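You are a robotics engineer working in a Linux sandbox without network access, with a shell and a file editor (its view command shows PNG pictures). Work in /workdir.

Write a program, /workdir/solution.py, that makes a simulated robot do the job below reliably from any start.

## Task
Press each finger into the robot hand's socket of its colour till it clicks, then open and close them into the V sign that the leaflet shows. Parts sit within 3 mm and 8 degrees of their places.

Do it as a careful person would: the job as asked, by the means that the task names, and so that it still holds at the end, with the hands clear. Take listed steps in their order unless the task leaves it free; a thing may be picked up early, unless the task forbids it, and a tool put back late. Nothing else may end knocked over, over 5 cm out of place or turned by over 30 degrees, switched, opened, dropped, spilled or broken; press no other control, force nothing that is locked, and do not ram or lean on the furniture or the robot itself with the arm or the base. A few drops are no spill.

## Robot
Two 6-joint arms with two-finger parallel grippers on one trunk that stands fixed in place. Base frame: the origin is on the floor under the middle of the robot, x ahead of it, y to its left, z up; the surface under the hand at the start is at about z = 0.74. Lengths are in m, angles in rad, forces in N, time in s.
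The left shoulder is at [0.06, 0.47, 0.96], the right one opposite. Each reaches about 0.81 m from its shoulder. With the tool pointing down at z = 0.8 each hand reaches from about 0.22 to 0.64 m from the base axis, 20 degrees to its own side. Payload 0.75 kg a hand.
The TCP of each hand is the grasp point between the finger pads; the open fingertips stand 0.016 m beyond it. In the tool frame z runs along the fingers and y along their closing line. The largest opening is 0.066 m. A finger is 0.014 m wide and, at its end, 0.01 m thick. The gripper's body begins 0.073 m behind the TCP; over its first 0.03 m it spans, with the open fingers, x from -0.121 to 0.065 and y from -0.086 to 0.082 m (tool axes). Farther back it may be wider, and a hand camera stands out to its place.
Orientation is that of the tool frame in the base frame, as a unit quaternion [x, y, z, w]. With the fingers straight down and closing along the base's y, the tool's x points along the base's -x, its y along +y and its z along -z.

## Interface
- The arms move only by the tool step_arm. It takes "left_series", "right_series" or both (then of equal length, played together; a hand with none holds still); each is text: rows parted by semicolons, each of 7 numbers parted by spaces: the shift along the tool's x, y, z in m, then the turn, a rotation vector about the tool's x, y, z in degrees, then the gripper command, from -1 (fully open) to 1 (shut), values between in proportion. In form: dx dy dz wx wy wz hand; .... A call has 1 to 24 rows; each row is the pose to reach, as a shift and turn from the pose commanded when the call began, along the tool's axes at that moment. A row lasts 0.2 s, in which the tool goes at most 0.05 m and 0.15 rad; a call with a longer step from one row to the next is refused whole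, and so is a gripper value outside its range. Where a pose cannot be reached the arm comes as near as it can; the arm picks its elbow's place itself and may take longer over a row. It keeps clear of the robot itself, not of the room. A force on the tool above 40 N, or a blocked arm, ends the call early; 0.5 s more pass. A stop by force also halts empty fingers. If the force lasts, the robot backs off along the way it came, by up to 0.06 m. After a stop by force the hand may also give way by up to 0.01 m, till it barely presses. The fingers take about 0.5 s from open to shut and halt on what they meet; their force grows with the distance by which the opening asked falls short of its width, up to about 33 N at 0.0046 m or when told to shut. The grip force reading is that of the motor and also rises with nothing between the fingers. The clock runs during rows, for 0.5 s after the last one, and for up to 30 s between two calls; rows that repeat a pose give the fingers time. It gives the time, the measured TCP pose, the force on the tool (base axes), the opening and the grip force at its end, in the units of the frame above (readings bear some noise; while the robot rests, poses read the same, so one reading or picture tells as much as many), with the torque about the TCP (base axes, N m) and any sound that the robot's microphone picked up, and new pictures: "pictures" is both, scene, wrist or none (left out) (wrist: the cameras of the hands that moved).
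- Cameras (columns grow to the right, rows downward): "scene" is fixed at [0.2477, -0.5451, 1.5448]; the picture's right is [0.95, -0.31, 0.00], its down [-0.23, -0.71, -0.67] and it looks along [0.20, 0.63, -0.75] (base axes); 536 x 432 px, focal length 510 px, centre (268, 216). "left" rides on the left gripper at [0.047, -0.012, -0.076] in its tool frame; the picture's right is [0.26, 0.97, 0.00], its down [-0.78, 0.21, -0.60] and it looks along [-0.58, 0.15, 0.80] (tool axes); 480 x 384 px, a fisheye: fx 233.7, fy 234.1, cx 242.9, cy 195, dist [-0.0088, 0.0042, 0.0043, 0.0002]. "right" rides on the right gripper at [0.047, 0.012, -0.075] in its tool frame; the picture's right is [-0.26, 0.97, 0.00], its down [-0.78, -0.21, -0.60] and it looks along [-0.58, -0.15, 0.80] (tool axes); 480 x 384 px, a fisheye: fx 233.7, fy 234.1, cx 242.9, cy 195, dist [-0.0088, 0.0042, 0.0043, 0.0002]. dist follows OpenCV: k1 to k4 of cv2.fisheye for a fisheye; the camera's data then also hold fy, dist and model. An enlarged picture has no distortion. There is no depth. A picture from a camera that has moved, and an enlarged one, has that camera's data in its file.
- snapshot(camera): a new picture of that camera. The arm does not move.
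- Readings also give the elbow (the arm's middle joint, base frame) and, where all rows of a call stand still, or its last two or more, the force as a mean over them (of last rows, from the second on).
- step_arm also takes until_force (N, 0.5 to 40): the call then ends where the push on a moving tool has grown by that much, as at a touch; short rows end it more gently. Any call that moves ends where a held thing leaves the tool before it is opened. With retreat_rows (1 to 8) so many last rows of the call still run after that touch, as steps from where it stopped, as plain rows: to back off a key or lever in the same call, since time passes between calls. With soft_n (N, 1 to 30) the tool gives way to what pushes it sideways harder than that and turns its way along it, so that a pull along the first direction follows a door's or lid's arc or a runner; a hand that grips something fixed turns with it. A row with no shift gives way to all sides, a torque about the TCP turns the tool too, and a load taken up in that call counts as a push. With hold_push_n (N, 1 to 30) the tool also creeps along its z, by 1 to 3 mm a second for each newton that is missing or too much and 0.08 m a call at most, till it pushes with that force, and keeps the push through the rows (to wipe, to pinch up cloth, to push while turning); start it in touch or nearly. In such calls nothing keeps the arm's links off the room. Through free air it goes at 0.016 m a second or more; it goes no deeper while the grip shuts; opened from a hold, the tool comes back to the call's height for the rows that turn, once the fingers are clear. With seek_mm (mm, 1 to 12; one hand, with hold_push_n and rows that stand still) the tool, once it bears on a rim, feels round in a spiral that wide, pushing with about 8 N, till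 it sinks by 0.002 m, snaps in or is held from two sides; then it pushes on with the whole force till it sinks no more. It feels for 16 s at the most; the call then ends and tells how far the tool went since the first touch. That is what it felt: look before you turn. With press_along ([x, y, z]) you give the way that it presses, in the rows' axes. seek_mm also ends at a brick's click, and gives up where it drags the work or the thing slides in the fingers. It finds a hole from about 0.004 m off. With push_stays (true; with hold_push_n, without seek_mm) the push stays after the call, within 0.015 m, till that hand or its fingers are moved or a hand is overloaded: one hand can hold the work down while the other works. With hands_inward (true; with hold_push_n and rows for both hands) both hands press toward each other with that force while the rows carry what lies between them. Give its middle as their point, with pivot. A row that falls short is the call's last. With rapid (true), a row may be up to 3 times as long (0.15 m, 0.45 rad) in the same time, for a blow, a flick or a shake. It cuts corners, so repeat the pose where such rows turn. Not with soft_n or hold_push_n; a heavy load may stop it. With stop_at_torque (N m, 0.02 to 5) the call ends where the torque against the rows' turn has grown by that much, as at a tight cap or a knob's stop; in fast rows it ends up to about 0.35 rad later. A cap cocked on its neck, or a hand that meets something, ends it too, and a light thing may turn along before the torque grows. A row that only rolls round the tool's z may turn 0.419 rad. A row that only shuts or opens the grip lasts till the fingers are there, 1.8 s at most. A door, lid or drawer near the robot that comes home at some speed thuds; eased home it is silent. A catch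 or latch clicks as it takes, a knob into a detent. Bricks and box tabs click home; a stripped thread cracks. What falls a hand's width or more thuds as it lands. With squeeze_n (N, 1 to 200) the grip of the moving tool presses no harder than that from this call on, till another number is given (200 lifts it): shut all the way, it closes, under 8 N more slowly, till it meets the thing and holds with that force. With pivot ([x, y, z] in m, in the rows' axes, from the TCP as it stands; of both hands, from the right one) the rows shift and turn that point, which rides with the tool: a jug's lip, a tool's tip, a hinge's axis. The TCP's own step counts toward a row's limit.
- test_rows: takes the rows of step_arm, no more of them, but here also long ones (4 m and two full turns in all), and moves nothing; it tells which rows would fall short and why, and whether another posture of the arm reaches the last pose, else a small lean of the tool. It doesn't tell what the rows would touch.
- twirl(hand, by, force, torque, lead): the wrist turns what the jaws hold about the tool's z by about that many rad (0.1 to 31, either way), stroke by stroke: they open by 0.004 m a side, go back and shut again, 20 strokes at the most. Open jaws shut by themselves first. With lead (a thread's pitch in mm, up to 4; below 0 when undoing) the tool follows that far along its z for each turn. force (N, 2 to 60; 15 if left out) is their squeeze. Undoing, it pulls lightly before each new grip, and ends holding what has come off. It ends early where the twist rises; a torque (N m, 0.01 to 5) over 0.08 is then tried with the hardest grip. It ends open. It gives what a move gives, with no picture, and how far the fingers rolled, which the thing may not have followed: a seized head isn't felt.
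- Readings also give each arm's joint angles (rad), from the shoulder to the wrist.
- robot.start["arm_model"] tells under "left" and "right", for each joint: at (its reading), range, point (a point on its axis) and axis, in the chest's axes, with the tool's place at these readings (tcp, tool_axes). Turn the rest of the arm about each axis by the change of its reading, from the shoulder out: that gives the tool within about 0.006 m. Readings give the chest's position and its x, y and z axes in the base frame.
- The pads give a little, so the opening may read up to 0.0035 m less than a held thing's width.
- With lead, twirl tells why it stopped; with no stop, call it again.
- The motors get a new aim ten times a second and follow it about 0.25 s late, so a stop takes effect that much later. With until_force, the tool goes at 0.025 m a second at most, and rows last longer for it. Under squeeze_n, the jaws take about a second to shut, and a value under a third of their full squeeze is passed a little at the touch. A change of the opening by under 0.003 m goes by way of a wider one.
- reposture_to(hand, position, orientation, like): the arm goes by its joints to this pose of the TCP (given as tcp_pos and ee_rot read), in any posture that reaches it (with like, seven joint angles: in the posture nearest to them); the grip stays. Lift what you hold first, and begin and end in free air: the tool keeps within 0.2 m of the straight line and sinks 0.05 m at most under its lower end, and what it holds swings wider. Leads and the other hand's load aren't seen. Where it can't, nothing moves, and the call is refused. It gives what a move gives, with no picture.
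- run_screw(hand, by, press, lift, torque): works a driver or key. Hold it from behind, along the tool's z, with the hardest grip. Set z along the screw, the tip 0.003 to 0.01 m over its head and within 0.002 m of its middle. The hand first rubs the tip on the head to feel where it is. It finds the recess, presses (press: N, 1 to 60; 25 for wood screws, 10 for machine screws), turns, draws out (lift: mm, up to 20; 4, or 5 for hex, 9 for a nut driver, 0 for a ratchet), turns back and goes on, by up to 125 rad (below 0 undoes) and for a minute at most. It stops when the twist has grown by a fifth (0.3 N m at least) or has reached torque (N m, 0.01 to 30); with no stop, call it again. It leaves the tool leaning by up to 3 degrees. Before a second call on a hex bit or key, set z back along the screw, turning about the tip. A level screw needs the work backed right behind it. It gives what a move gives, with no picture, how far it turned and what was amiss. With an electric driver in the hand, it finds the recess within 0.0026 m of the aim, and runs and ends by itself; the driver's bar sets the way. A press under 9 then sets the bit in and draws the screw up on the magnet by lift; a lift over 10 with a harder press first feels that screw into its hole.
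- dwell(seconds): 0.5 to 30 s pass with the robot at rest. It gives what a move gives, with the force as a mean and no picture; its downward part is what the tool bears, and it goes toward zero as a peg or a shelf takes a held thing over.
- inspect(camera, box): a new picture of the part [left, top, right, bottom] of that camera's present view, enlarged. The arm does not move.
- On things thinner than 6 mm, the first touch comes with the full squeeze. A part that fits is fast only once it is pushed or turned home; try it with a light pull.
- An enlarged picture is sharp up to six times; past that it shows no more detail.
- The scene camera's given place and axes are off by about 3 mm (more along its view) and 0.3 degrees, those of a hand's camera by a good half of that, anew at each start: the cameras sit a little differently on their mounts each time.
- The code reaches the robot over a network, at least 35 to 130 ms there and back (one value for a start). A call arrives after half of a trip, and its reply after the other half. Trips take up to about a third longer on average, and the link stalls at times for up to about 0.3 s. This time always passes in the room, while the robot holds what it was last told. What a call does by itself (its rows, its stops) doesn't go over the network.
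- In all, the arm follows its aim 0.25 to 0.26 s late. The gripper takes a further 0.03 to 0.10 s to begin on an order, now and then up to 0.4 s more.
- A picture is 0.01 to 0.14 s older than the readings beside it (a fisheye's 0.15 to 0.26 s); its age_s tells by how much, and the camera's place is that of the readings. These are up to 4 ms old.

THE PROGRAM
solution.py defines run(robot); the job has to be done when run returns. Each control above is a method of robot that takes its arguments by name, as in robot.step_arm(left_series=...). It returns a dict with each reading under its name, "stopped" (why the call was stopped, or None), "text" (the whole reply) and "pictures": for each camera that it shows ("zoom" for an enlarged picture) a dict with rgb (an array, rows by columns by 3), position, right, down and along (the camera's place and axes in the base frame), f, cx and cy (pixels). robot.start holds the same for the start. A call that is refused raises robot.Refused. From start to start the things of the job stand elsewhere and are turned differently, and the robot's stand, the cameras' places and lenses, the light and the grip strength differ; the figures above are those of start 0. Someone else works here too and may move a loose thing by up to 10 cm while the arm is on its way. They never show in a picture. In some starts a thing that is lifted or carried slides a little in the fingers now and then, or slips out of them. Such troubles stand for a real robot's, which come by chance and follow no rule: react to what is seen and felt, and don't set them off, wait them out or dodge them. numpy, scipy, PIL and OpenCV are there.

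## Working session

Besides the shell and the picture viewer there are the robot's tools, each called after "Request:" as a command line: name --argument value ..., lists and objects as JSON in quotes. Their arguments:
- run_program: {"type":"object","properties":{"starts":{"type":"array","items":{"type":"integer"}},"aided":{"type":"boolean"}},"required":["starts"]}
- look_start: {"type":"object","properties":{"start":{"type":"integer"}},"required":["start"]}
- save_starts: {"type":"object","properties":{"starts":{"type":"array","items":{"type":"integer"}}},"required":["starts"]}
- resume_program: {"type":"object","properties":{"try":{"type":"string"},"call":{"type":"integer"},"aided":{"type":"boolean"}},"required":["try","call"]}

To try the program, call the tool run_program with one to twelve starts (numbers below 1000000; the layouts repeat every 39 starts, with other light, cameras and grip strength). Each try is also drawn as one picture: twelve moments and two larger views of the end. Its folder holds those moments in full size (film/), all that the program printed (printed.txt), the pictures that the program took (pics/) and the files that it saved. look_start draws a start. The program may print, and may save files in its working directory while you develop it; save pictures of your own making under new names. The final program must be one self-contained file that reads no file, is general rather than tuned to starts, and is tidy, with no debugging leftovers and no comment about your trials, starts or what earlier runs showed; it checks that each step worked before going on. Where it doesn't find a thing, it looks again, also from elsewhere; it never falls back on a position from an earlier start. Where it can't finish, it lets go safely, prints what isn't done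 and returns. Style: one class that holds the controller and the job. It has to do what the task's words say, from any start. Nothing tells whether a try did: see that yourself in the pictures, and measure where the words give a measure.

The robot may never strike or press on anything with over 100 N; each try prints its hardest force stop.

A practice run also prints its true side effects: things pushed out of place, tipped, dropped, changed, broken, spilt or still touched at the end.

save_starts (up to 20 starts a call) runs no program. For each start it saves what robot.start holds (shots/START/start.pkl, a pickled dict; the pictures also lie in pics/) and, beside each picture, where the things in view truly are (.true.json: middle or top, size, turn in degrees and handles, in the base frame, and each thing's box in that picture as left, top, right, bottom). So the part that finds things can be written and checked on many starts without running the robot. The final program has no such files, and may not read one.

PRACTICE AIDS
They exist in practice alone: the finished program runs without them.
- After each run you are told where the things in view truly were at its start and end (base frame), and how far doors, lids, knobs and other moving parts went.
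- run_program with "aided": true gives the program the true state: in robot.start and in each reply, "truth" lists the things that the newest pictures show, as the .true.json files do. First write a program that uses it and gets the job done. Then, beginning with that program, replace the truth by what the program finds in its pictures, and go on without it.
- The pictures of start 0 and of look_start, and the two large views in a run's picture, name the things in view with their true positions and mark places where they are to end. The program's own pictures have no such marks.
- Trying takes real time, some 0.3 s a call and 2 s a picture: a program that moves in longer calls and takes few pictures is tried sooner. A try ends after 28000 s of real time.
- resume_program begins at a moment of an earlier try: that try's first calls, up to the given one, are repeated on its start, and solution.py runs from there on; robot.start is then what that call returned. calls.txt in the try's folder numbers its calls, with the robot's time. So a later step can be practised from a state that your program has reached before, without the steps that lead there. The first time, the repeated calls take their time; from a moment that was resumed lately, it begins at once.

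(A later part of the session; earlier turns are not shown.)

```bash
cd /workdir; cat src/f_room.py src/g_grips.py src/m_job.py
```

```text
# ---------------------------------------------------------------- keeping clear
# A box is a 4 x 4 array: its pose above, and in the last row its half sizes and the gap to keep round it.

def boxes(*spans, gap=0.0):
    """Boxes from spans (x0, x1, y0, y1, z0, z1) in mm."""
    spans = np.array(spans, float).reshape(-1, 3, 2) * MM
    out = np.tile(np.eye(4), (len(spans), 1, 1))
    out[:, :3, 3], out[:, 3, :3], out[:, 3, 3] = spans.mean(2), np.abs(np.diff(spans)[..., 0]) / 2, gap * MM
    return out


def moved(T, group, gap=0.0):
    out = group.copy()
    out[:, :3] = T[:3, :3] @ group[:, :3]
    out[:, :3, 3] += T[:3, 3]
    out[:, 3, 3] += gap * MM
    return out


def clearance(A, B, enough=0.04):
    """The least spare distance between two groups of boxes, by separating axes; at most enough."""
    reach = [np.linalg.norm(group[:, 3, :3], axis=1) + group[:, 3, 3] for group in (A, B)]
    offset = B[None, :, :3, 3] - A[:, None, :3, 3]
    i, j = np.nonzero((offset ** 2).sum(2) < (reach[0][:, None] + reach[1] + enough) ** 2)
    if not len(i):
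        return enough
    a, b, back = A[i, 3, :3], B[j, 3, :3], A[i, :3, :3].transpose(0, 2, 1)
    R, t = back @ B[j, :3, :3], back @ offset[i, j, :, None]
    size, m, n = np.abs(R), [1, 2, 0], [2, 0, 1]
    faces_a = np.abs(t[..., 0]) - a - (size * b[:, None]).sum(2)
    faces_b = np.abs((t * R).sum(1)) - b - (size * a[..., None]).sum(1)
    edges = (np.abs(t[:, n] * R[:, m] - t[:, m] * R[:, n]) - a[:, m, None] * size[:, n] - a[:, n, None] * size[:, m]
             - b[:, None, m] * size[:, :, n] - b[:, None, n] * size[:, :, m])
    edges = np.where(size < 0.999, edges / np.sqrt(np.maximum(1 - R ** 2, 1e-6)), -np.inf)
    gaps = np.c_[faces_a, faces_b, edges.reshape(-1, 9)].max(1) - A[i, 3, 3] - B[j, 3, 3]
    return min(gaps.min(), enough)


def unpierced(poses, group, points):
    """Indices of the poses at which a group of unturned boxes has none of the points in it: a quick first test."""
    axes = poses[:, :3, :3].transpose(2, 0, 1)
    local = (axes @ points.T - (axes * poses[:, :3, 3]).sum(2, keepdims=True)).astype(np.float32)
    free = np.ones(len(poses), bool)
    for box in group.astype(np.float32):
        x, y, z = [np.abs(local[k] - box[k, 3]) < box[3, k] + box[3, 3] for k in range(3)]
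        free &= ~(x & y & z).any(1)
    return np.flatnonzero(free)


HAND_BOXES = boxes((-50, 50, -13, 13, -60, 0), (-42, 42, -17, 17, -98, -60), (51, 77, -37, -11, -78, -62),
                   (20, 76, -36, 8, -85, -78), (-34, 34, -34, 34, -140, -98), (-76, 76, -68, 68, -156, -140))
HOLDER_BOXES = boxes((-115, 115, -17, 33, -36, 0))
WRIST_BOXES = boxes((-21, 21, -86, 86, -98, -73), (-32, 32, -86, 86, -106, -96), (28, 65, -24, 24, -100, -73),
                    (-121, -68, -28, 28, -130, -76), (-70, 28, -24, 24, -130, -104), (-38, 38, -38, 38, -220, -130), gap=3)
JAW_BOXES = boxes(*[(-half, half, 0, thick, back, front) for front, back, half, thick in (
    (16, 11, 7.5, 10), (11, 5, 9.5, 10.5), (5, -2, 12, 12), (-2, -9, 14.5, 14), (-9, -17, 17.5, 16), (-17, -26, 20.5, 19.5),
    (-26, -38, 25, 24), (-38, -73, 28, 27))])


def jaw_boxes(opening):
    return np.concatenate([moved(T, JAW_BOXES) for _, T in jaws(np.eye(4), opening)])


@functools.cache
def gripper_boxes(opening):
    return np.concatenate([jaw_boxes(opening), WRIST_BOXES])


def arm_boxes(arm, joints, carried):
    """The arm's links, with boxes that ride on its tool."""
    shoulder, elbow, _, tool = links(arm, joints)
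    return np.concatenate([moved(tool, carried), moved(shoulder, LINK_BOXES), moved(elbow, LINK_BOXES)])


def as_body(group):
    corners = np.array(list(itertools.product((-1, 1), repeat=3)))
    return body(*[solid(carry(box, corners * box[3, :3]) / MM, BLACK, spacing=500) for box in group])


LINK_BOXES = boxes((-38, 38, -38, 38, -20, 320), gap=10)
WRIST, LINK = as_body(WRIST_BOXES), as_body(LINK_BOXES)


def finger_boxes(name, T, bends):
    """One group of boxes for the base and one for each segment."""
    shape = FINGERS[name]
    groups = [np.concatenate([boxes((-8, 8, -8.9, 8.9, 0, 8.7), (-5.8, 5.8, -4.5, 4.5, -14, 0)),
                              moved(shape.hinge, boxes((-9.2, 9.2, -8.2, 8.2, -9, 7)))])]
    groups += [boxes((-9.2, 9.2, -8.2, 8.2, 9, length / MM + 7)) for length in shape.lengths[:-1]]
    groups.append(boxes((-8.8, 8.8, -8.3, 8.3, 9, shape.lengths[-1] / MM - 3)))
    return [moved(S, group) for S, group in zip(segments(name, T, bends), groups)]


# ---------------------------------------------------------------- ways to hold and to push a finger

SHUT, HELD, OPEN, WIDE = 0.0, 15 * MM, 29 * MM, 66 * MM
BITE = inv(JAW_MIDDLE) @ shift(z=-8 * MM)
DOWN = spin(Y, 180)
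CLOSED, SLACK = 86.5, 5
SIGN = {"red": (1, 1), "yellow": (1, 1), "blue": (CLOSED, CLOSED), "green": (CLOSED, CLOSED), "orange": (CLOSED,)}


def backed(T, *distances):
    """Tool poses drawn back along the tool by these distances in mm."""
    return [T @ shift(z=-d * MM) for d in distances]


@functools.cache
def grips(name, bends):
    """The tool poses, in a finger's frame, at which the jaws can close on it."""
    shape, parts = FINGERS[name], segments(name, np.eye(4), bends)
    last = len(shape.lengths)
    spots = [("knuckle", 0, shape.hinge, X, 0.0), ("collar", 0, shift(z=7 * MM), Y, 1.0)]
    for axis in (X, Y):
        spots.append(("end", last, parts[last] @ shift(z=shape.lengths[-1] - 9 * MM), axis, 0.6 + 0.2 * axis[1]))
        spots.append(("shaft", 1, parts[1] @ shift(z=21 * MM), axis, 0.6 + 0.2 * axis[1]))
    if last > 1:
        spots.append(("knuckle", 1, parts[1] @ shift(z=shape.lengths[0]), X, 0.3))
    else:
        spots.append(("top", 1, parts[1] @ shift(z=shape.lengths[0] - 6 * MM) @ spin(X, 5), X, 1.2))
    own, found = np.concatenate(finger_boxes(name, np.eye(4), bends)), []
    for (kind, part, spot, axis, cost), tilt in itertools.product(spots, range(0, 360, 10)):
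        for flip in (0, 180):
            T = spot @ spin(axis, tilt) @ spin(Z, flip + 90 * axis[0]) @ DOWN @ BITE
            if clearance(moved(T, gripper_boxes(19.5 * MM)), own, MM) > 0.1 * MM and all(
                    clearance(moved(B, gripper_boxes(OPEN)), own, 3 * MM) > 2 * MM for B in backed(T, 15, 35)):
                found.append(SimpleNamespace(T=T, tilt=tilt, kind=kind, part=part, sideways=axis[0] > 0, cost=cost + np.linalg.norm(spot[:3, 3]) / 0.05))
    return found


def squeeze_between(A, B):
    """A cost for how close two grippers come when one takes a finger over from the other; infinite if too close."""
    if A[:3, 2] @ B[:3, 2] > 0.75 or np.linalg.norm(A[:3, 3] - B[:3, 3]) < 20 * MM:
        return np.inf
    gap = 15 * MM
    for a, b in [(0, 0), (0, 25), (25, 0), (0, 60), (60, 0)]:
        gap = clearance(moved(*backed(A, a), gripper_boxes(OPEN)), moved(*backed(B, b), gripper_boxes(OPEN)), gap)
        if gap < 5 * MM:
            return np.inf
    return 12 * MM / gap - 0.8


def tool_turns(tilts, sides, rolls):
    """Tool orientations that lean from straight down by these angles, to so many sides and with so many rolls."""
    return np.array([spin(Z, side) @ spin(Y, tilt) @ spin(Z, roll - side) @ DOWN for tilt in tilts
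                     for side in range(0, 360, 360 // sides if tilt else 360) for roll in range(0, 360, 360 // rolls)])


MEETINGS = (np.array([shift(*at) for at in itertools.product(
    (0.33, 0.38, 0.43), (-0.12, -0.06, 0, 0.06, 0.12), (0.92, 0.98, 1.04, 1.1))])[:, None]
    @ tool_turns((0, 25, 50, 75), 12, 12)).reshape(-1, 4, 4)
WATCH_TURNS = tool_turns((0, 15, 30, 45, 60), 12, 18)
PUSH_TURNS = tool_turns((0, 10, 20, 32, 45, 60, 75), 18, 18)


@functools.cache
def pinch_holds(sideways, lag):
    """Tool poses round a segment with the jaws on its sides or on its front and back, each with this lag and a cost."""
    rows = [(spin(X if sideways else Y, tilt) @ spin(Z, flip + 90 * sideways) @ spin(X, lean) @ DOWN @ BITE @ shift(aside * MM, 0, -MM),
             lag, (lean / 12) ** 2 + lag / 2 + abs(aside) / 8)
            for tilt, flip, lean, aside in itertools.product(range(0, 360, 10), (0, 180), (0, -10, 10, -20, 20), (0, -4, 4))]
    return [np.array(column) for column in zip(*rows)]


def pinches(name, bends, goal, part):
    """A family of strokes that hold the far end of a segment and take the hinges to the goal.

    at(angles) gives the tool's pose for each stroke in the hand's frame. With one hinge to move, the segment may
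    turn between jaws that hold its sides; else the tool turns with it.
    """
    def end(angles):
        return segments(name, shape.socket, angles)[part] @ shift(z=along)

    def at(angles):
        slip = np.tile(np.eye(4), (len(turns), 1, 1))
        slip[:, :3, :3] = Rotation.from_euler("x", lag * sum((bends - angles)[:part]), True).as_matrix()
        return end(angles) @ slip @ turns

    shape = FINGERS[name]
    last = part == len(shape.lengths)
    along = shape.lengths[part - 1] - 12 * MM * last
    holds = [(True, lag) for lag in ((0.55, 0.8, 1) if part == 1 else (0,))] + [(False, 0)] * last
    turns, lag, cost = map(np.concatenate, zip(*[pinch_holds(*hold) for hold in holds]))
    from_above = (end(bends) @ turns)[:, 2, 2] < 0.2
    turns, lag, cost = turns[from_above], lag[from_above], cost[from_above]
    return SimpleNamespace(at=at, goal=goal, part=part, away=None, opening=np.full(len(turns), OPEN), firm=lag == 0,
                           levers=along * DEG * (np.arange(len(bends)) == part - 1),
                           cost=cost + np.arccos(-at(bends)[:, 2, 2]) / 3)


def pushes(name, bends, goal, part, short):
    """A family of strokes that push a segment, short mm from its far end, with the shut jaws or with one open jaw."""
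    shape, sense = FINGERS[name], np.sign(sum((goal - bends)[:part]))
    tips = np.array([[[x, y, z] for y in ys for x, z in ((7, 16), (-7, 16), (10, 8), (-10, 8))]
                     for ys in ((-10, 10), (33, 43), (-43, -33))]) * MM + JAW_MIDDLE[:3, 3]

    def face(angles):
        return segments(name, shape.socket, angles)[part] @ shift(0, sense * 8.3 * MM, shape.lengths[part - 1] - short * MM)

    turns = PUSH_TURNS[PUSH_TURNS[:, :3, 2] @ face(goal)[:3, 1] * sense < 0.2]
    turn, tip, aside = [index.ravel() for index in np.meshgrid(np.arange(len(turns)), np.arange(3), (0, -5, 5))]
    turns, corners = turns[turn], np.einsum("nij,nkj->nki", turns[turn, :3, :3], tips[tip])

    def at(angles):
        surface, T = face(angles), turns.copy()
        normal = sense * surface[:3, 1]
        height = corners @ normal
        lowest = height.min(1, keepdims=True)
        share = np.exp((lowest - height) / (1.5 * MM))
        touch = np.einsum("nk,nki->ni", share / share.sum(1, keepdims=True), corners)
        T[:, :3, 3] = (surface[:3, 3] + np.outer(aside * MM, surface[:3, 0]) - touch
                       + (touch @ normal - lowest[:, 0])[:, None] * normal)
        return T

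    return SimpleNamespace(at=at, goal=goal, part=part, away=lambda angles: sense * face(angles)[:3, 1],
                           opening=np.where(tip, WIDE, SHUT), firm=np.zeros(len(tip), bool),
                           levers=DEG * np.array([max(sum(shape.lengths[k:part]) - short * MM, 0) for k in range(len(bends))]),
                           cost=np.abs(aside) / 10 + np.arccos(-turns[:, 2, 2]) + 0.2 * (tip > 0) + short / 30)


def stand_off(family, angles):
    """The tool poses that lead away from a stroke's touch: just clear of the finger, then farther back."""
    T = family.at(angles)
    if family.away:
        T = shift(*8 * MM * family.away(angles)) @ T
    return backed(T, 0, 24)


def strokes(name, bends):
    """Families of strokes that take a seated finger nearer to the sign; those that leave more to do cost more.

    Between straight neighbours there is no room for the jaws, so a tip is curled and uncurled with the finger
    leaning half forward.
    """
    def offer(kind, part, goal, cost, *details):
        families.append(kind(name, bends, np.array(goal, float), part, *details))
        families[-1].cost += cost

    families, goal, base, tip = [], SIGN[name], bends[0], bends[-1]
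    if len(bends) == 1 or goal[1] == CLOSED and abs(tip - CLOSED) < SLACK:
        goal = (CLOSED, tip)[:len(bends)]
        for short in (12, 22, 32) if len(bends) == 1 else (3,):
            offer(pushes, 1, goal, 0, short)
        offer(pinches, 1, goal, 1)
        if len(bends) > 1:
            offer(pinches, 2, (min(base, CLOSED), tip), 2) if base > CLOSED else None
    elif goal[1] == CLOSED and base < 25:
        for lean, cost in (70, 0), (50, 0.5):
            offer(pushes, *((2, (lean, tip), cost, 10) if tip < 45 else (1, (lean, tip), cost, 3)))
    elif goal[1] == CLOSED:
        for lean, step in itertools.product((30, 40, 50), (90, 45, 25)):
            offer(pinches, 2, (lean, min(tip + step, CLOSED)), max(CLOSED - tip - step, 0) / 20)
        offer(pinches, 1, (45 if base > 62 else 80, tip), 6)
    elif tip < 20:
        for short in 10, 20:
            offer(pushes, 2, goal, 0, short)
        if base > 35:
            offer(pinches, 2, (max(base - 30, 30), 3), 3)
            offer(pinches, 1, (max(base - 40, 30), tip), 3)
    elif base > 65:
        for lean, cost in (45, 0), (55, 0.6):
            offer(pinches, 1, (lean, tip), cost)
    else:
        for lean, step in itertools.product((40, 50, 60, 70, 85), (90, 45, 25)):
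            offer(pinches, 2, (lean, max(tip - step, 8)), max(tip - step - 8, 0) / 20 + max(lean - 50, 0) / 15)
    return families


# ---------------------------------------------------------------- the job

PASS = 2.0
ROOMY = 18 * MM
FOUND, SURE, CLEAR = 0.45, 0.6, 0.7
SLIPPED, GRIPPED = ((1.5, 6, 1.5), (3, 1, 3), (3, 1)), ((0.7, 1.5, 0.7), (0.8, 0.5, 0.8), (2, 0.5))
SEATED = (0, 0, 5)
ORDERS = [("blue", "yellow", "green", "red", "orange"), ("blue", "yellow", "green", "orange", "red"),
          ("orange", "blue", "yellow", "green", "red")]
CURLED = ("blue", "yellow")
SIDES = ("left", "right")
OTHER = {"left": "right", "right": "left"}
PARKED = {"left": shift(0.3, 0.45, 1.1) @ DOWN, "right": shift(0.3, -0.45, 1.1) @ DOWN}
LOOKOUTS = [shift(*at) @ spin(Y, -tilt) @ DOWN for *at, tilt in (
    (0.35, 0.12, 1.1, 12), (0.4, 0.09, 1.08, 28), (0.3, 0.22, 1.1, 0), (0.3, 0.06, 1.08, 5))]
STANDS = {"hand": SimpleNamespace(body=HAND, boxes=HAND_BOXES, height=156 * MM),
          "holder": SimpleNamespace(body=HOLDER, boxes=HOLDER_BOXES, height=36 * MM)}
BELIEF = {"left": slice(0, 6), "right": slice(6, 12), "hand": slice(12, 15), "holder": slice(15, 18)}


class Setback(Exception):
    """A step did not work out."""


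def cheapest(options, judge, count=1, leeway=0.0):
    """The count options with the least total of their own cost and judge(option), or within a leeway of the least."""
    found = []
    for option in sorted(options, key=lambda o: o.cost):
        if not np.isfinite(option.cost) or len(found) >= count and option.cost + leeway > found[count - 1].total:
            break
        option.total = option.cost + judge(option)
        if np.isfinite(option.total):
            found = sorted(found + [option], key=lambda o: o.total)
    return found[:count]


class Job:
    def __init__(self, robot):
        self.robot, self.now = robot, robot.start
        self.arms = {side: arm_geometry(self.now["arm_model"][side], np.array(self.now["chest position"])) for side in SIDES}
        self.lead = {side: np.zeros(6) for side in SIDES}
        self.opening = {side: WIDE for side in SIDES}
        self.frames = {name: np.eye(4) for name in ("table", *SIDES)}
        self.fingers = {name: SimpleNamespace(on="holder", T=shape.slot @ spin(X, 3 * (name in CURLED)),
                                              bends=np.full(len(shape.lengths), 85.0 * (name in CURLED))) for name, shape in FINGERS.items()}
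        self.room = moved(shift(z=TABLE), boxes((-300, 900, -900, 900, -100, 270)))
        self.belief = np.zeros(18)
        self.doubt = np.diag([0.8, 0.8, 0.8, 3, 2, 4] * 2 + [1] * 6) ** 2 * DEG ** 2
        self.believe("hand", shift(0.45, 0.15), 100, 180)
        self.believe("holder", shift(0.45, -0.15), 100, 180)
        self.lenses = self.now["pictures"]
        self.mounts = {side: camera_mount(self.lenses[side], self.reading(side), self.now[side + "_grip_width"]) for side in SIDES}
        self.heard, self.clicked = [], set()
        self.chance = np.random.default_rng(0)
```

```bash
cd /workdir; cat src/p_plan.py src/p_plan2.py src/q_moves.py
```

```text
    # ------------------------------------------------------------ what is where

    def reading(self, side):
        return pose(Rotation.from_quat(self.now[side + "_ee_rot"]).as_rotvec(), self.now[side + "_tcp_pos"])

    def joints(self, side):
        """An arm's joint angles: those of its motors and the errors learned so far."""
        return posture(self.arms[side], self.reading(side)) + self.belief[BELIEF[side]]

    def tool(self, side):
        return links(self.arms[side], self.joints(side))[-1]

    def upright(self, name, belief):
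        x, y, turn = belief[BELIEF[name]]
        return pose(Z * turn, (x, y, TABLE + STANDS[name].height))

    def believe(self, name, T, millimetres, degrees):
        """Takes a stand's place afresh, with how far that may be off."""
        part = BELIEF[name]
        self.belief[part] = *T[:2, 3], heading(T) * DEG
        self.doubt[part], self.doubt[:, part] = 0, 0
        self.doubt[part, part] = np.diag([millimetres * MM, millimetres * MM, degrees * DEG]) ** 2
        self.frames[name] = self.upright(name, self.belief)

    def learn(self, side, name, focus):
        """A Kalman step on the arm's joint errors and a stand's place, from where the arm's camera has just seen it."""
        def surprise(belief):
            expected = inv(links(arm, motors + belief[BELIEF[side]])[-1]) @ self.upright(name, belief)
            return np.r_[carry(seen, point) - carry(expected, point), turn_of(seen @ inv(expected))]

        arm, motors = self.arms[side], posture(self.arms[side], self.reading(side))
        seen, point = inv(self.tool(side)) @ self.frames[name], carry(inv(self.frames[name]), focus)
        part, belief, noise = BELIEF[name], self.belief, np.diag([2.5 * MM] * 3 + [0.8 * DEG] * 3) ** 2
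        self.doubt[part, part] += np.diag([0.7 * MM, 0.7 * MM, 0.3 * DEG]) ** 2
        for _ in range(4):
            H = np.array([surprise(belief) - surprise(belief + d) for d in 1e-5 * np.eye(18)]).T * 1e5
            news, weigh = surprise(belief) + H @ (belief - self.belief), np.linalg.inv(H @ self.doubt @ H.T + noise)
            if news @ weigh @ news > 25:
                self.doubt[part, part] += np.diag([10 * MM, 10 * MM, 4 * DEG]) ** 2
            else:
                belief = self.belief + self.doubt @ H.T @ weigh @ news
        if belief is not self.belief:
            self.belief, self.doubt = belief, self.doubt - self.doubt @ H.T @ weigh @ H @ self.doubt
        self.level()
        self.frames[name] = self.tool(side) @ seen

    def frame(self, name):
        """The pose of a stand, the table or an arm's tool, as the latest look has corrected it."""
        return self.frames[name] @ self.tool(name) if name in SIDES else self.frames[name]

    def place_of(self, name):
        return self.frame(self.fingers[name].on) @ self.fingers[name].T

    def fence_in(self):
        """Keeps the arms off the robot's base, the table, what lies beside the work and the leaflets behind it."""
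        corners = np.array(list(itertools.product((-1, 1), (-1, 1), (0,))))
        xy = np.vstack([carry(self.frames["hand"], corners * [0.07, 0.062, 0]),
                        carry(self.frames["holder"], corners * [0.115, 0.025, 0] + [0, 0.008, 0])]) / MM
        right, left = xy[:, 1].min() - 70, xy[:, 1].max() + 70
        leaflet = moved(shift(xy[:, 0].max() * MM + 0.01, 0, TABLE) @ spin(Y, 17), boxes((0, 300, -900, 900, 0, 300)))
        self.room = np.concatenate([leaflet, moved(shift(z=TABLE), boxes(
            (0, 900, -900, 900, -100, 0), (-300, 180, -900, 900, 0, 88),
            (230, 900, left, 900, 0, 80), (230, 900, -900, right, 0, 90)))])

    def level(self):
        """Drops the corrections of the latest looks, which hold only near the pose that they were taken from."""
        self.frames.update({name: self.upright(name, self.belief) for name in STANDS})
        self.frames.update({side: np.eye(4) for side in SIDES})

    def carried(self, side):
        """Boxes of a gripper and the finger that it holds, in its tool's frame."""
        load = [group for name, f in self.fingers.items() if f.on == side for group in finger_boxes(name, f.T, f.bends)]
        return np.concatenate([gripper_boxes(HELD if load else self.opening[side]), *load])

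    def arm_room(self, side, gap):
        return moved(self.frames[side], arm_boxes(self.arms[side], self.joints(side), self.carried(side)), gap)

    def obstacles(self, without=None, near=(), gap=8):
        """Boxes of all that stands on the table. Things get a gap in mm, unless a camera has them near."""
        groups = [self.room] + [moved(self.frames[name], stand.boxes, gap * (name not in near)) for name, stand in STANDS.items()]
        for name, f in self.fingers.items():
            if name != without and f.on not in SIDES:
                groups.append(moved(self.frame(f.on), np.concatenate(finger_boxes(name, f.T, f.bends)), gap * (f.on not in near)))
        return np.concatenate(groups)

    # ------------------------------------------------------------ planning

    def effort(self, side, poses):
        """The arm's strain over runs of tool poses (... x steps x 4 x 4); infinite where it can't go through them."""
        joints = posture(self.arms[side], np.asarray(poses))
        jumps = np.abs(np.diff(joints, axis=-2)).max((-1, -2), initial=0) > 1.2
        return np.where(jumps, np.inf, strain(self.arms[side], joints).max(-1))

    def tightness(self, side, stages, obstacles):
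        """A cost for how close the arm comes to obstacles in stages of (tool pose, boxes on the tool)."""
        arm, gap = self.arms[side], 20 * MM
        for T, carried in stages:
            gap = clearance(arm_boxes(arm, posture(arm, T), carried), obstacles, gap)
            if gap < 1.5 * MM:
                return np.inf
        return 6 * MM / gap - 0.3

    def blindness(self, side, T, opening, points, focus):
        """A cost for how little of these points, and most of those near the focus, an arm's camera would see."""
        mount, weight = self.mounts[side], 1 / (1 + ((points - focus) ** 2).sum(1) / 0.05 ** 2)
        seen = weight @ in_view(self.lenses[side], T @ mount, points, jaws(T, opening)) / weight.sum()
        return max(0.5 / seen - 0.8, 0) if seen > 0.15 else np.inf

    def vantage(self, side, points, blockers, preference, distance=0.18, gap=15):
        """A tool pose in open space from which an arm's camera sees most of the points, or None.

        preference(rays) gives a cost for the directions in which it may look at them.
        """
        def judge(option):
            spare = clearance(arm_boxes(self.arms[side], posture(self.arms[side], option.T), self.carried(side)), obstacles)
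            if spare < ROOMY:
                return np.inf
            seen = in_view(self.lenses[side], option.T @ self.mounts[side], points, blockers + jaws(option.T, WIDE), 11 * MM).mean()
            return 4 * (1 - seen) + 20 * (0.04 - spare) if seen > 0.5 else np.inf

        obstacles = np.concatenate([self.obstacles(gap=gap), self.arm_room(OTHER[side], 25)])
        sights = np.array([carry(self.mounts[side], (distance + more) * unit(Z - 0.2 * Y)) for more in (0, 0.06, 0.13)])
        poses = np.repeat(WATCH_TURNS[:, None], len(sights), 1)
        poses[..., :3, 3] = points.mean(0) - np.einsum("nij,kj->nki", WATCH_TURNS[:, :3, :3], sights)
        poses = poses.reshape(-1, 4, 4)
        rays = points.mean(0) - (poses @ self.mounts[side])[:, :3, 3]
        cost = self.effort(side, poses[:, None]) + np.linalg.norm(rays, axis=1) / 0.15 + preference(unit(rays))
        best = cheapest([SimpleNamespace(T=T, cost=c) for T, c in zip(poses, cost)], judge, leeway=0.2)
        return best[0].T if best else None

    def rate(self, side, choices, stages, obstacles):
        """The grips with which an arm gets through stages(grip), a list of (tool pose, opening), best first."""
        options = [SimpleNamespace(side=side, grip=grip, stages=stages(grip)) for grip in choices]
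        for option in options:
            option.cost = option.grip.cost / 2 + self.effort(side, [T for T, _ in option.stages])
        return cheapest(options, lambda o: self.tightness(side, [(T, gripper_boxes(w)) for T, w in o.stages], obstacles), 200)

    def picks(self, name, side, choices):
        """Ways to take a finger from where it is."""
        def stages(grip):
            T = self.place_of(name) @ grip.T
            return [*[(B, OPEN) for B in backed(T, 0, 26)], *[(shift(z=up) @ T, HELD) for up in (0, 0.026)]]

        return self.rate(side, choices, stages, self.obstacles(name, near=[self.fingers[name].on]))

    def places(self, name, side, choices):
        """Ways to set a finger into its socket."""
        def stages(grip):
            T = self.frames["hand"] @ FINGERS[name].socket @ grip.T
            return [*[(B, OPEN) for B in backed(T, 0, 24)], *[(shift(z=up) @ T, HELD) for up in (0, 0.02, 0.04)]]

        options = self.rate(side, choices, stages, self.obstacles(name, near=["hand"]))
        points, seat = carry(self.frames["hand"], HAND.point[::25]), (self.frames["hand"] @ FINGERS[name].socket)[:3, 3]
        for option in options:
            option.total += 0.5 * (1 + option.stages[0][0][2, 2]) + self.blindness(side, *option.stages[-2], points, seat)
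        return sorted((o for o in options if np.isfinite(o.total)), key=lambda o: o.total)

    def meeting(self, give, take):
        """Where a finger can pass from one arm's grip to the other's, or None."""
        def judge(option):
            A, B = [arm_boxes(self.arms[o.side], posture(self.arms[o.side], option.T @ o.grip.T), gripper_boxes(OPEN))
                    for o in (give, take)]
            if min(clearance(A[-2:], B), clearance(A, B[-2:])) < 0.02:
                return np.inf
            return sum(self.tightness(o.side, [(T, gripper_boxes(OPEN)) for T in backed(option.T @ o.grip.T, 0, 70)], obstacles)
                       for o in (give, take))

        obstacles, places = self.obstacles(gap=35), MEETINGS @ inv(take.grip.T)
        cost = sum(self.effort(o.side, np.stack(backed(places @ o.grip.T, 0, 70), 1)) for o in (give, take))
        cost += np.linalg.norm(MEETINGS[:, :3, 3] - [0.38, 0, 0.98], axis=1) / 0.3
        best = cheapest([SimpleNamespace(T=places[i], cost=cost[i]) for i in np.argsort(cost)[:200]], judge)
        return best[0] if best else None

    def route(self, name):
        """The cheapest chain of grips that takes a finger into its socket, passing it from arm to arm as needed."""
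        def judge(pair):
            cost = squeeze_between(pair.start.grip.T, pair.next.grip.T)
            pair.meeting = self.meeting(pair.start, pair.next) if np.isfinite(cost) else None
            return cost + max(pair.meeting.total - 1, 0) if pair.meeting else np.inf

        f = self.fingers[name]
        choices = grips(name, tuple(f.bends.round()))
        if f.on in SIDES:
            starts = [SimpleNamespace(side=f.on, grip=SimpleNamespace(T=inv(f.T), cost=0), total=0.0)]
        else:
            starts = [start for side in SIDES for start in self.picks(name, side, choices)]
        plans = [SimpleNamespace(start=start, next=None, total=start.total + place.total)
                 for start in starts for place in self.places(name, start.side, [start.grip])]
        ends = []
        for passes in (1, 2, 3):
            limit = min((plan.total for plan in plans), default=np.inf)
            if limit < PASS * passes + 2 or not starts:
                break
            if passes == 1:
                ends = [place for side in SIDES for place in self.places(name, side, choices)]
            else:
                ends = [SimpleNamespace(side=side, grip=grip, total=grip.cost / 2 + PASS + best.total, next=best.end)
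                        for side in SIDES for grip in choices if grip.tilt % 30 == 0
                        for best in cheapest([SimpleNamespace(end=end, cost=end.total) for end in ends if end.side != side],
                                             lambda o: squeeze_between(grip.T, o.end.grip.T))]
            pairs = [SimpleNamespace(start=start, next=end, cost=start.total + PASS + end.total)
                     for start in starts for end in ends if start.side != end.side]
            plans += cheapest([pair for pair in pairs if pair.cost < limit], judge)
        return min(plans, key=lambda plan: plan.total, default=None)

    def stroke_plan(self, name):
        """The best next stroke on a seated finger, with the arm to make it."""
        hand, bends = self.frames["hand"], self.fingers[name].bends
        obstacles, points = self.obstacles(name, near=["hand"]), carry(hand, HAND.point[::25])
        others = np.vstack([carry(T, thing.point[::70]) for thing, T in self.shown(
            {"hand": hand}, {other: f for other, f in self.fingers.items() if f.on == "hand" and other != name})])

        def judge(option):
            family, poses = option.family, option.poses
            carried = gripper_boxes(option.opening)
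            for k, (T, parts) in enumerate(zip(poses, family.parts)):
                touching = 1 < k < 6
                if clearance(moved(T, carried), np.concatenate(parts), 3 * MM) < (-3 if touching and family.away else 2) * MM:
                    return np.inf
                if touching and not family.away and clearance(
                        moved(T, gripper_boxes(HELD)), np.concatenate(parts[:family.part]), 3 * MM) < 1.5 * MM:
                    return np.inf
            cost = self.tightness(option.side, [(T, carried) for T in poses], obstacles)
            if np.isfinite(cost):
                cost += self.blindness(option.side, poses[0], option.opening, points, poses[2][:3, 3])
                cost += self.blindness(option.side, poses[5], min(option.opening, WIDE if family.away else HELD), family.points, poses[5][:3, 3])
            return cost

        options = []
        for family in strokes(name, bends):
            path = np.linspace(bends, family.goal, 4)
            poses = hand @ np.stack([*stand_off(family, bends)[::-1], *map(family.at, path), *stand_off(family, family.goal)], 1)
            family.parts = [finger_boxes(name, hand @ FINGERS[name].socket, path[k]) for k in (0, 0, 0, 1, 2, 3, 3, 3)]
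            family.points = np.vstack([carry(T, part.point[::20]) for part, T in zip(
                FINGERS[name].bodies, segments(name, hand @ FINGERS[name].socket, family.goal))][1:])
            for side in SIDES:
                cost = family.cost + self.effort(side, poses)
                for opening in set(family.opening):
                    able = np.flatnonzero(np.isfinite(cost) & (family.opening == opening))
                    for k in (5, 2):
                        able = able[unpierced(poses[able, k], gripper_boxes(opening), others)]
                    options += [SimpleNamespace(side=side, family=family, index=i, poses=poses[i], opening=opening, cost=cost[i])
                                for i in able]
        return next(iter(cheapest(options, judge, leeway=0.8)), None)

    def rehearsal(self, order):
        """The job's steps as (planner, finger, all fingers' states before it), for this order of setting them in."""
        fingers, steps = dict(self.fingers), []
        for name in order:
            steps.append(("route", name, fingers))
            fingers = {**fingers, name: SimpleNamespace(on="hand", T=FINGERS[name].socket, bends=fingers[name].bends)}
        for name in SIGN:
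            while np.abs(fingers[name].bends - SIGN[name]).max() > SLACK:
                steps.append(("stroke_plan", name, fingers))
                fingers = {**fingers, name: SimpleNamespace(on="hand", T=FINGERS[name].socket, bends=strokes(name, fingers[name].bends)[0].goal)}
        return steps

    def arrange(self):
        fingers, costs = self.fingers, []
        for order in ORDERS:
            costs.append(0)
            for kind, name, self.fingers in self.rehearsal(order)[:5]:
                plan = self.route(name)
                costs[-1] += plan.total if plan else 100
            self.fingers = fingers
            if costs[-1] < 26: break
        self.order = ORDERS[np.argmin(costs)]
        log('order', self.order, costs)

    # ------------------------------------------------------------ moving

    def send(self, side, aims, **options):
        """Sends an arm's motors through these joint aims, one a row."""
        arm, grip = self.arms[side], np.clip(1 - 2 * self.opening[side] / WIDE, -1, 1)
        aimed = {s: self.joints(s) + self.lead[s] for s in SIDES}
        first, *poses = [links(arm, aim - self.belief[BELIEF[side]])[-1] for aim in (aimed[side], *aims)]
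        rows = [(*D[:3, 3], *turn_of(D) / DEG, grip) for D in inv(first) @ np.array(poses)]
        series = "; ".join(" ".join("%.5f" % value for value in row) for row in rows)
        self.now = self.robot.step_arm(**{side + "_series": series}, **options)
        short = self.now["stopped"] or "out of reach" in self.now["text"]
        aimed[side] = self.joints(side) if short else aims[-1]
        self.lead = {s: aimed[s] - self.joints(s) for s in SIDES}
        self.heard += [line for line in self.now["text"].splitlines() if line.startswith("heard")]
        if short:
            raise Setback("the %s arm %s" % (side, "met something" if self.now["stopped"] else "fell short"))

    def follow(self, side, path, **options):
        """Takes an arm along a path of joint angles, with its aim ahead by what friction and sag hold back."""
        arm = self.arms[side]
        for i in range(0, len(path), 20):
            at, aims = self.joints(side), []
            lead = self.lead[side] = np.clip(self.lead[side], *dead_band(arm, at))
            for joints in path[i:i + 20]:
                lead, at = np.clip(lead + 8 * (joints - at), *dead_band(arm, joints)), joints
                aims.append(joints + lead)
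            self.send(side, aims + aims[-1:], **options)
            self.lead[side] = lead

    def go(self, side, poses, step=12 * MM, tolerance=None, **options):
        """Moves the tool in straight lines through these poses, and tries again till it is within a tolerance of the last."""
        for _ in range(4 if tolerance else 1):
            path = [between(A, B, t) for A, B in zip([self.tool(side), *poses], poses)
                    for n in [1 + int(max(np.array(apart(A, B)) / (step, 4 * step)))] for t in np.arange(1, n + 1) / n]
            joints = posture(self.arms[side], np.array([self.tool(side), *path]))
            if np.abs(np.diff(joints, axis=0)).max() > 0.6 or np.isinf(strain(self.arms[side], joints[-1], spare=0)):
                raise Setback("the %s arm can't reach" % side)
            self.follow(side, joints[1:], **options)
            poses = poses[-1:]
            if tolerance and apart(self.tool(side), poses[0])[0] < tolerance:
                break

    def jaws_to(self, side, opening, squeeze=200):
        self.opening[side] = opening
        self.send(side, [self.joints(side) + self.lead[side]] * 2, squeeze_n=squeeze)

    def way_out(self, side, T, carried, obstacles):
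        """Tool poses that lead from T to open space, mostly backward and up."""
        def gap(P):
            joints = posture(arm, P)
            return clearance(arm_boxes(arm, joints, carried), obstacles) if np.isfinite(strain(arm, joints, 0.06)) else -np.inf

        arm, way = self.arms[side], []
        back = -T[:3, 2]
        moves = [10 * MM * unit(ahead + aside) for ahead in (back, Z) for aside in (0, X, -X, Y, -Y, Z)] + [-10 * MM * X]
        while gap(T) < ROOMY and len(way) < 16:
            T = max((shift(*move) @ T for move in moves), key=lambda P: gap(P) + 0.15 * (P - T)[:3, 3] @ (back + Z))
            way.append(T)
        return way

    def travel(self, side, T):
        """Takes an arm through open space to a pose, on a short way that keeps well clear."""
        def crowding(joints):
            gap = clearance(arm_boxes(arm, joints, carried), obstacles, 0.06)
            return 3 * (1 - gap / 0.06) ** 2 if gap > least and links(arm, joints)[-1][0, 3] > nearest else np.inf

        arm, carried = self.arms[side], self.carried(side)
        obstacles = np.concatenate([self.obstacles(), self.arm_room(OTHER[side], 20)])
        poses = np.array([self.tool(side), T])
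        ends = posture(arm, poses)
        least = min(ROOMY, *(clearance(arm_boxes(arm, end, carried), obstacles) for end in ends)) - 4 * MM
        nearest = min(0.32, *poses[:, 0, 3]) - 0.01
        stops = list(ends)
        for size in np.linspace(0.02, 0.3, 600):
            shares = self.chance.choice([0, 1, self.chance.random()]) + size * self.chance.normal(0, 0.5, 6)
            aside = size * (self.chance.normal(0, 0.5, 3) + Z * self.chance.random())
            joints = posture(arm, shift(*aside) @ links(arm, ends[0] + shares * (ends[1] - ends[0]))[-1])
            if np.isfinite(strain(arm, joints, 0.06)) and np.isfinite(crowding(joints)):
                stops.append(joints)
        path = best_way(np.array(stops), crowding)
        if path is None:
            raise Setback("no free way for the %s arm" % side)
        self.follow(side, path)

    def withdraw(self, side):
        """Takes an arm from close to things out into open space."""
        obstacles = np.concatenate([self.obstacles(gap=0), self.arm_room(OTHER[side], 0)])
        way = self.way_out(side, self.tool(side), self.carried(side), obstacles)
        if way:
            self.go(side, way, 20 * MM)

    def park(self, side):
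        if apart(self.tool(side), PARKED[side])[0] > 0.03:
            self.travel(side, PARKED[side])
```

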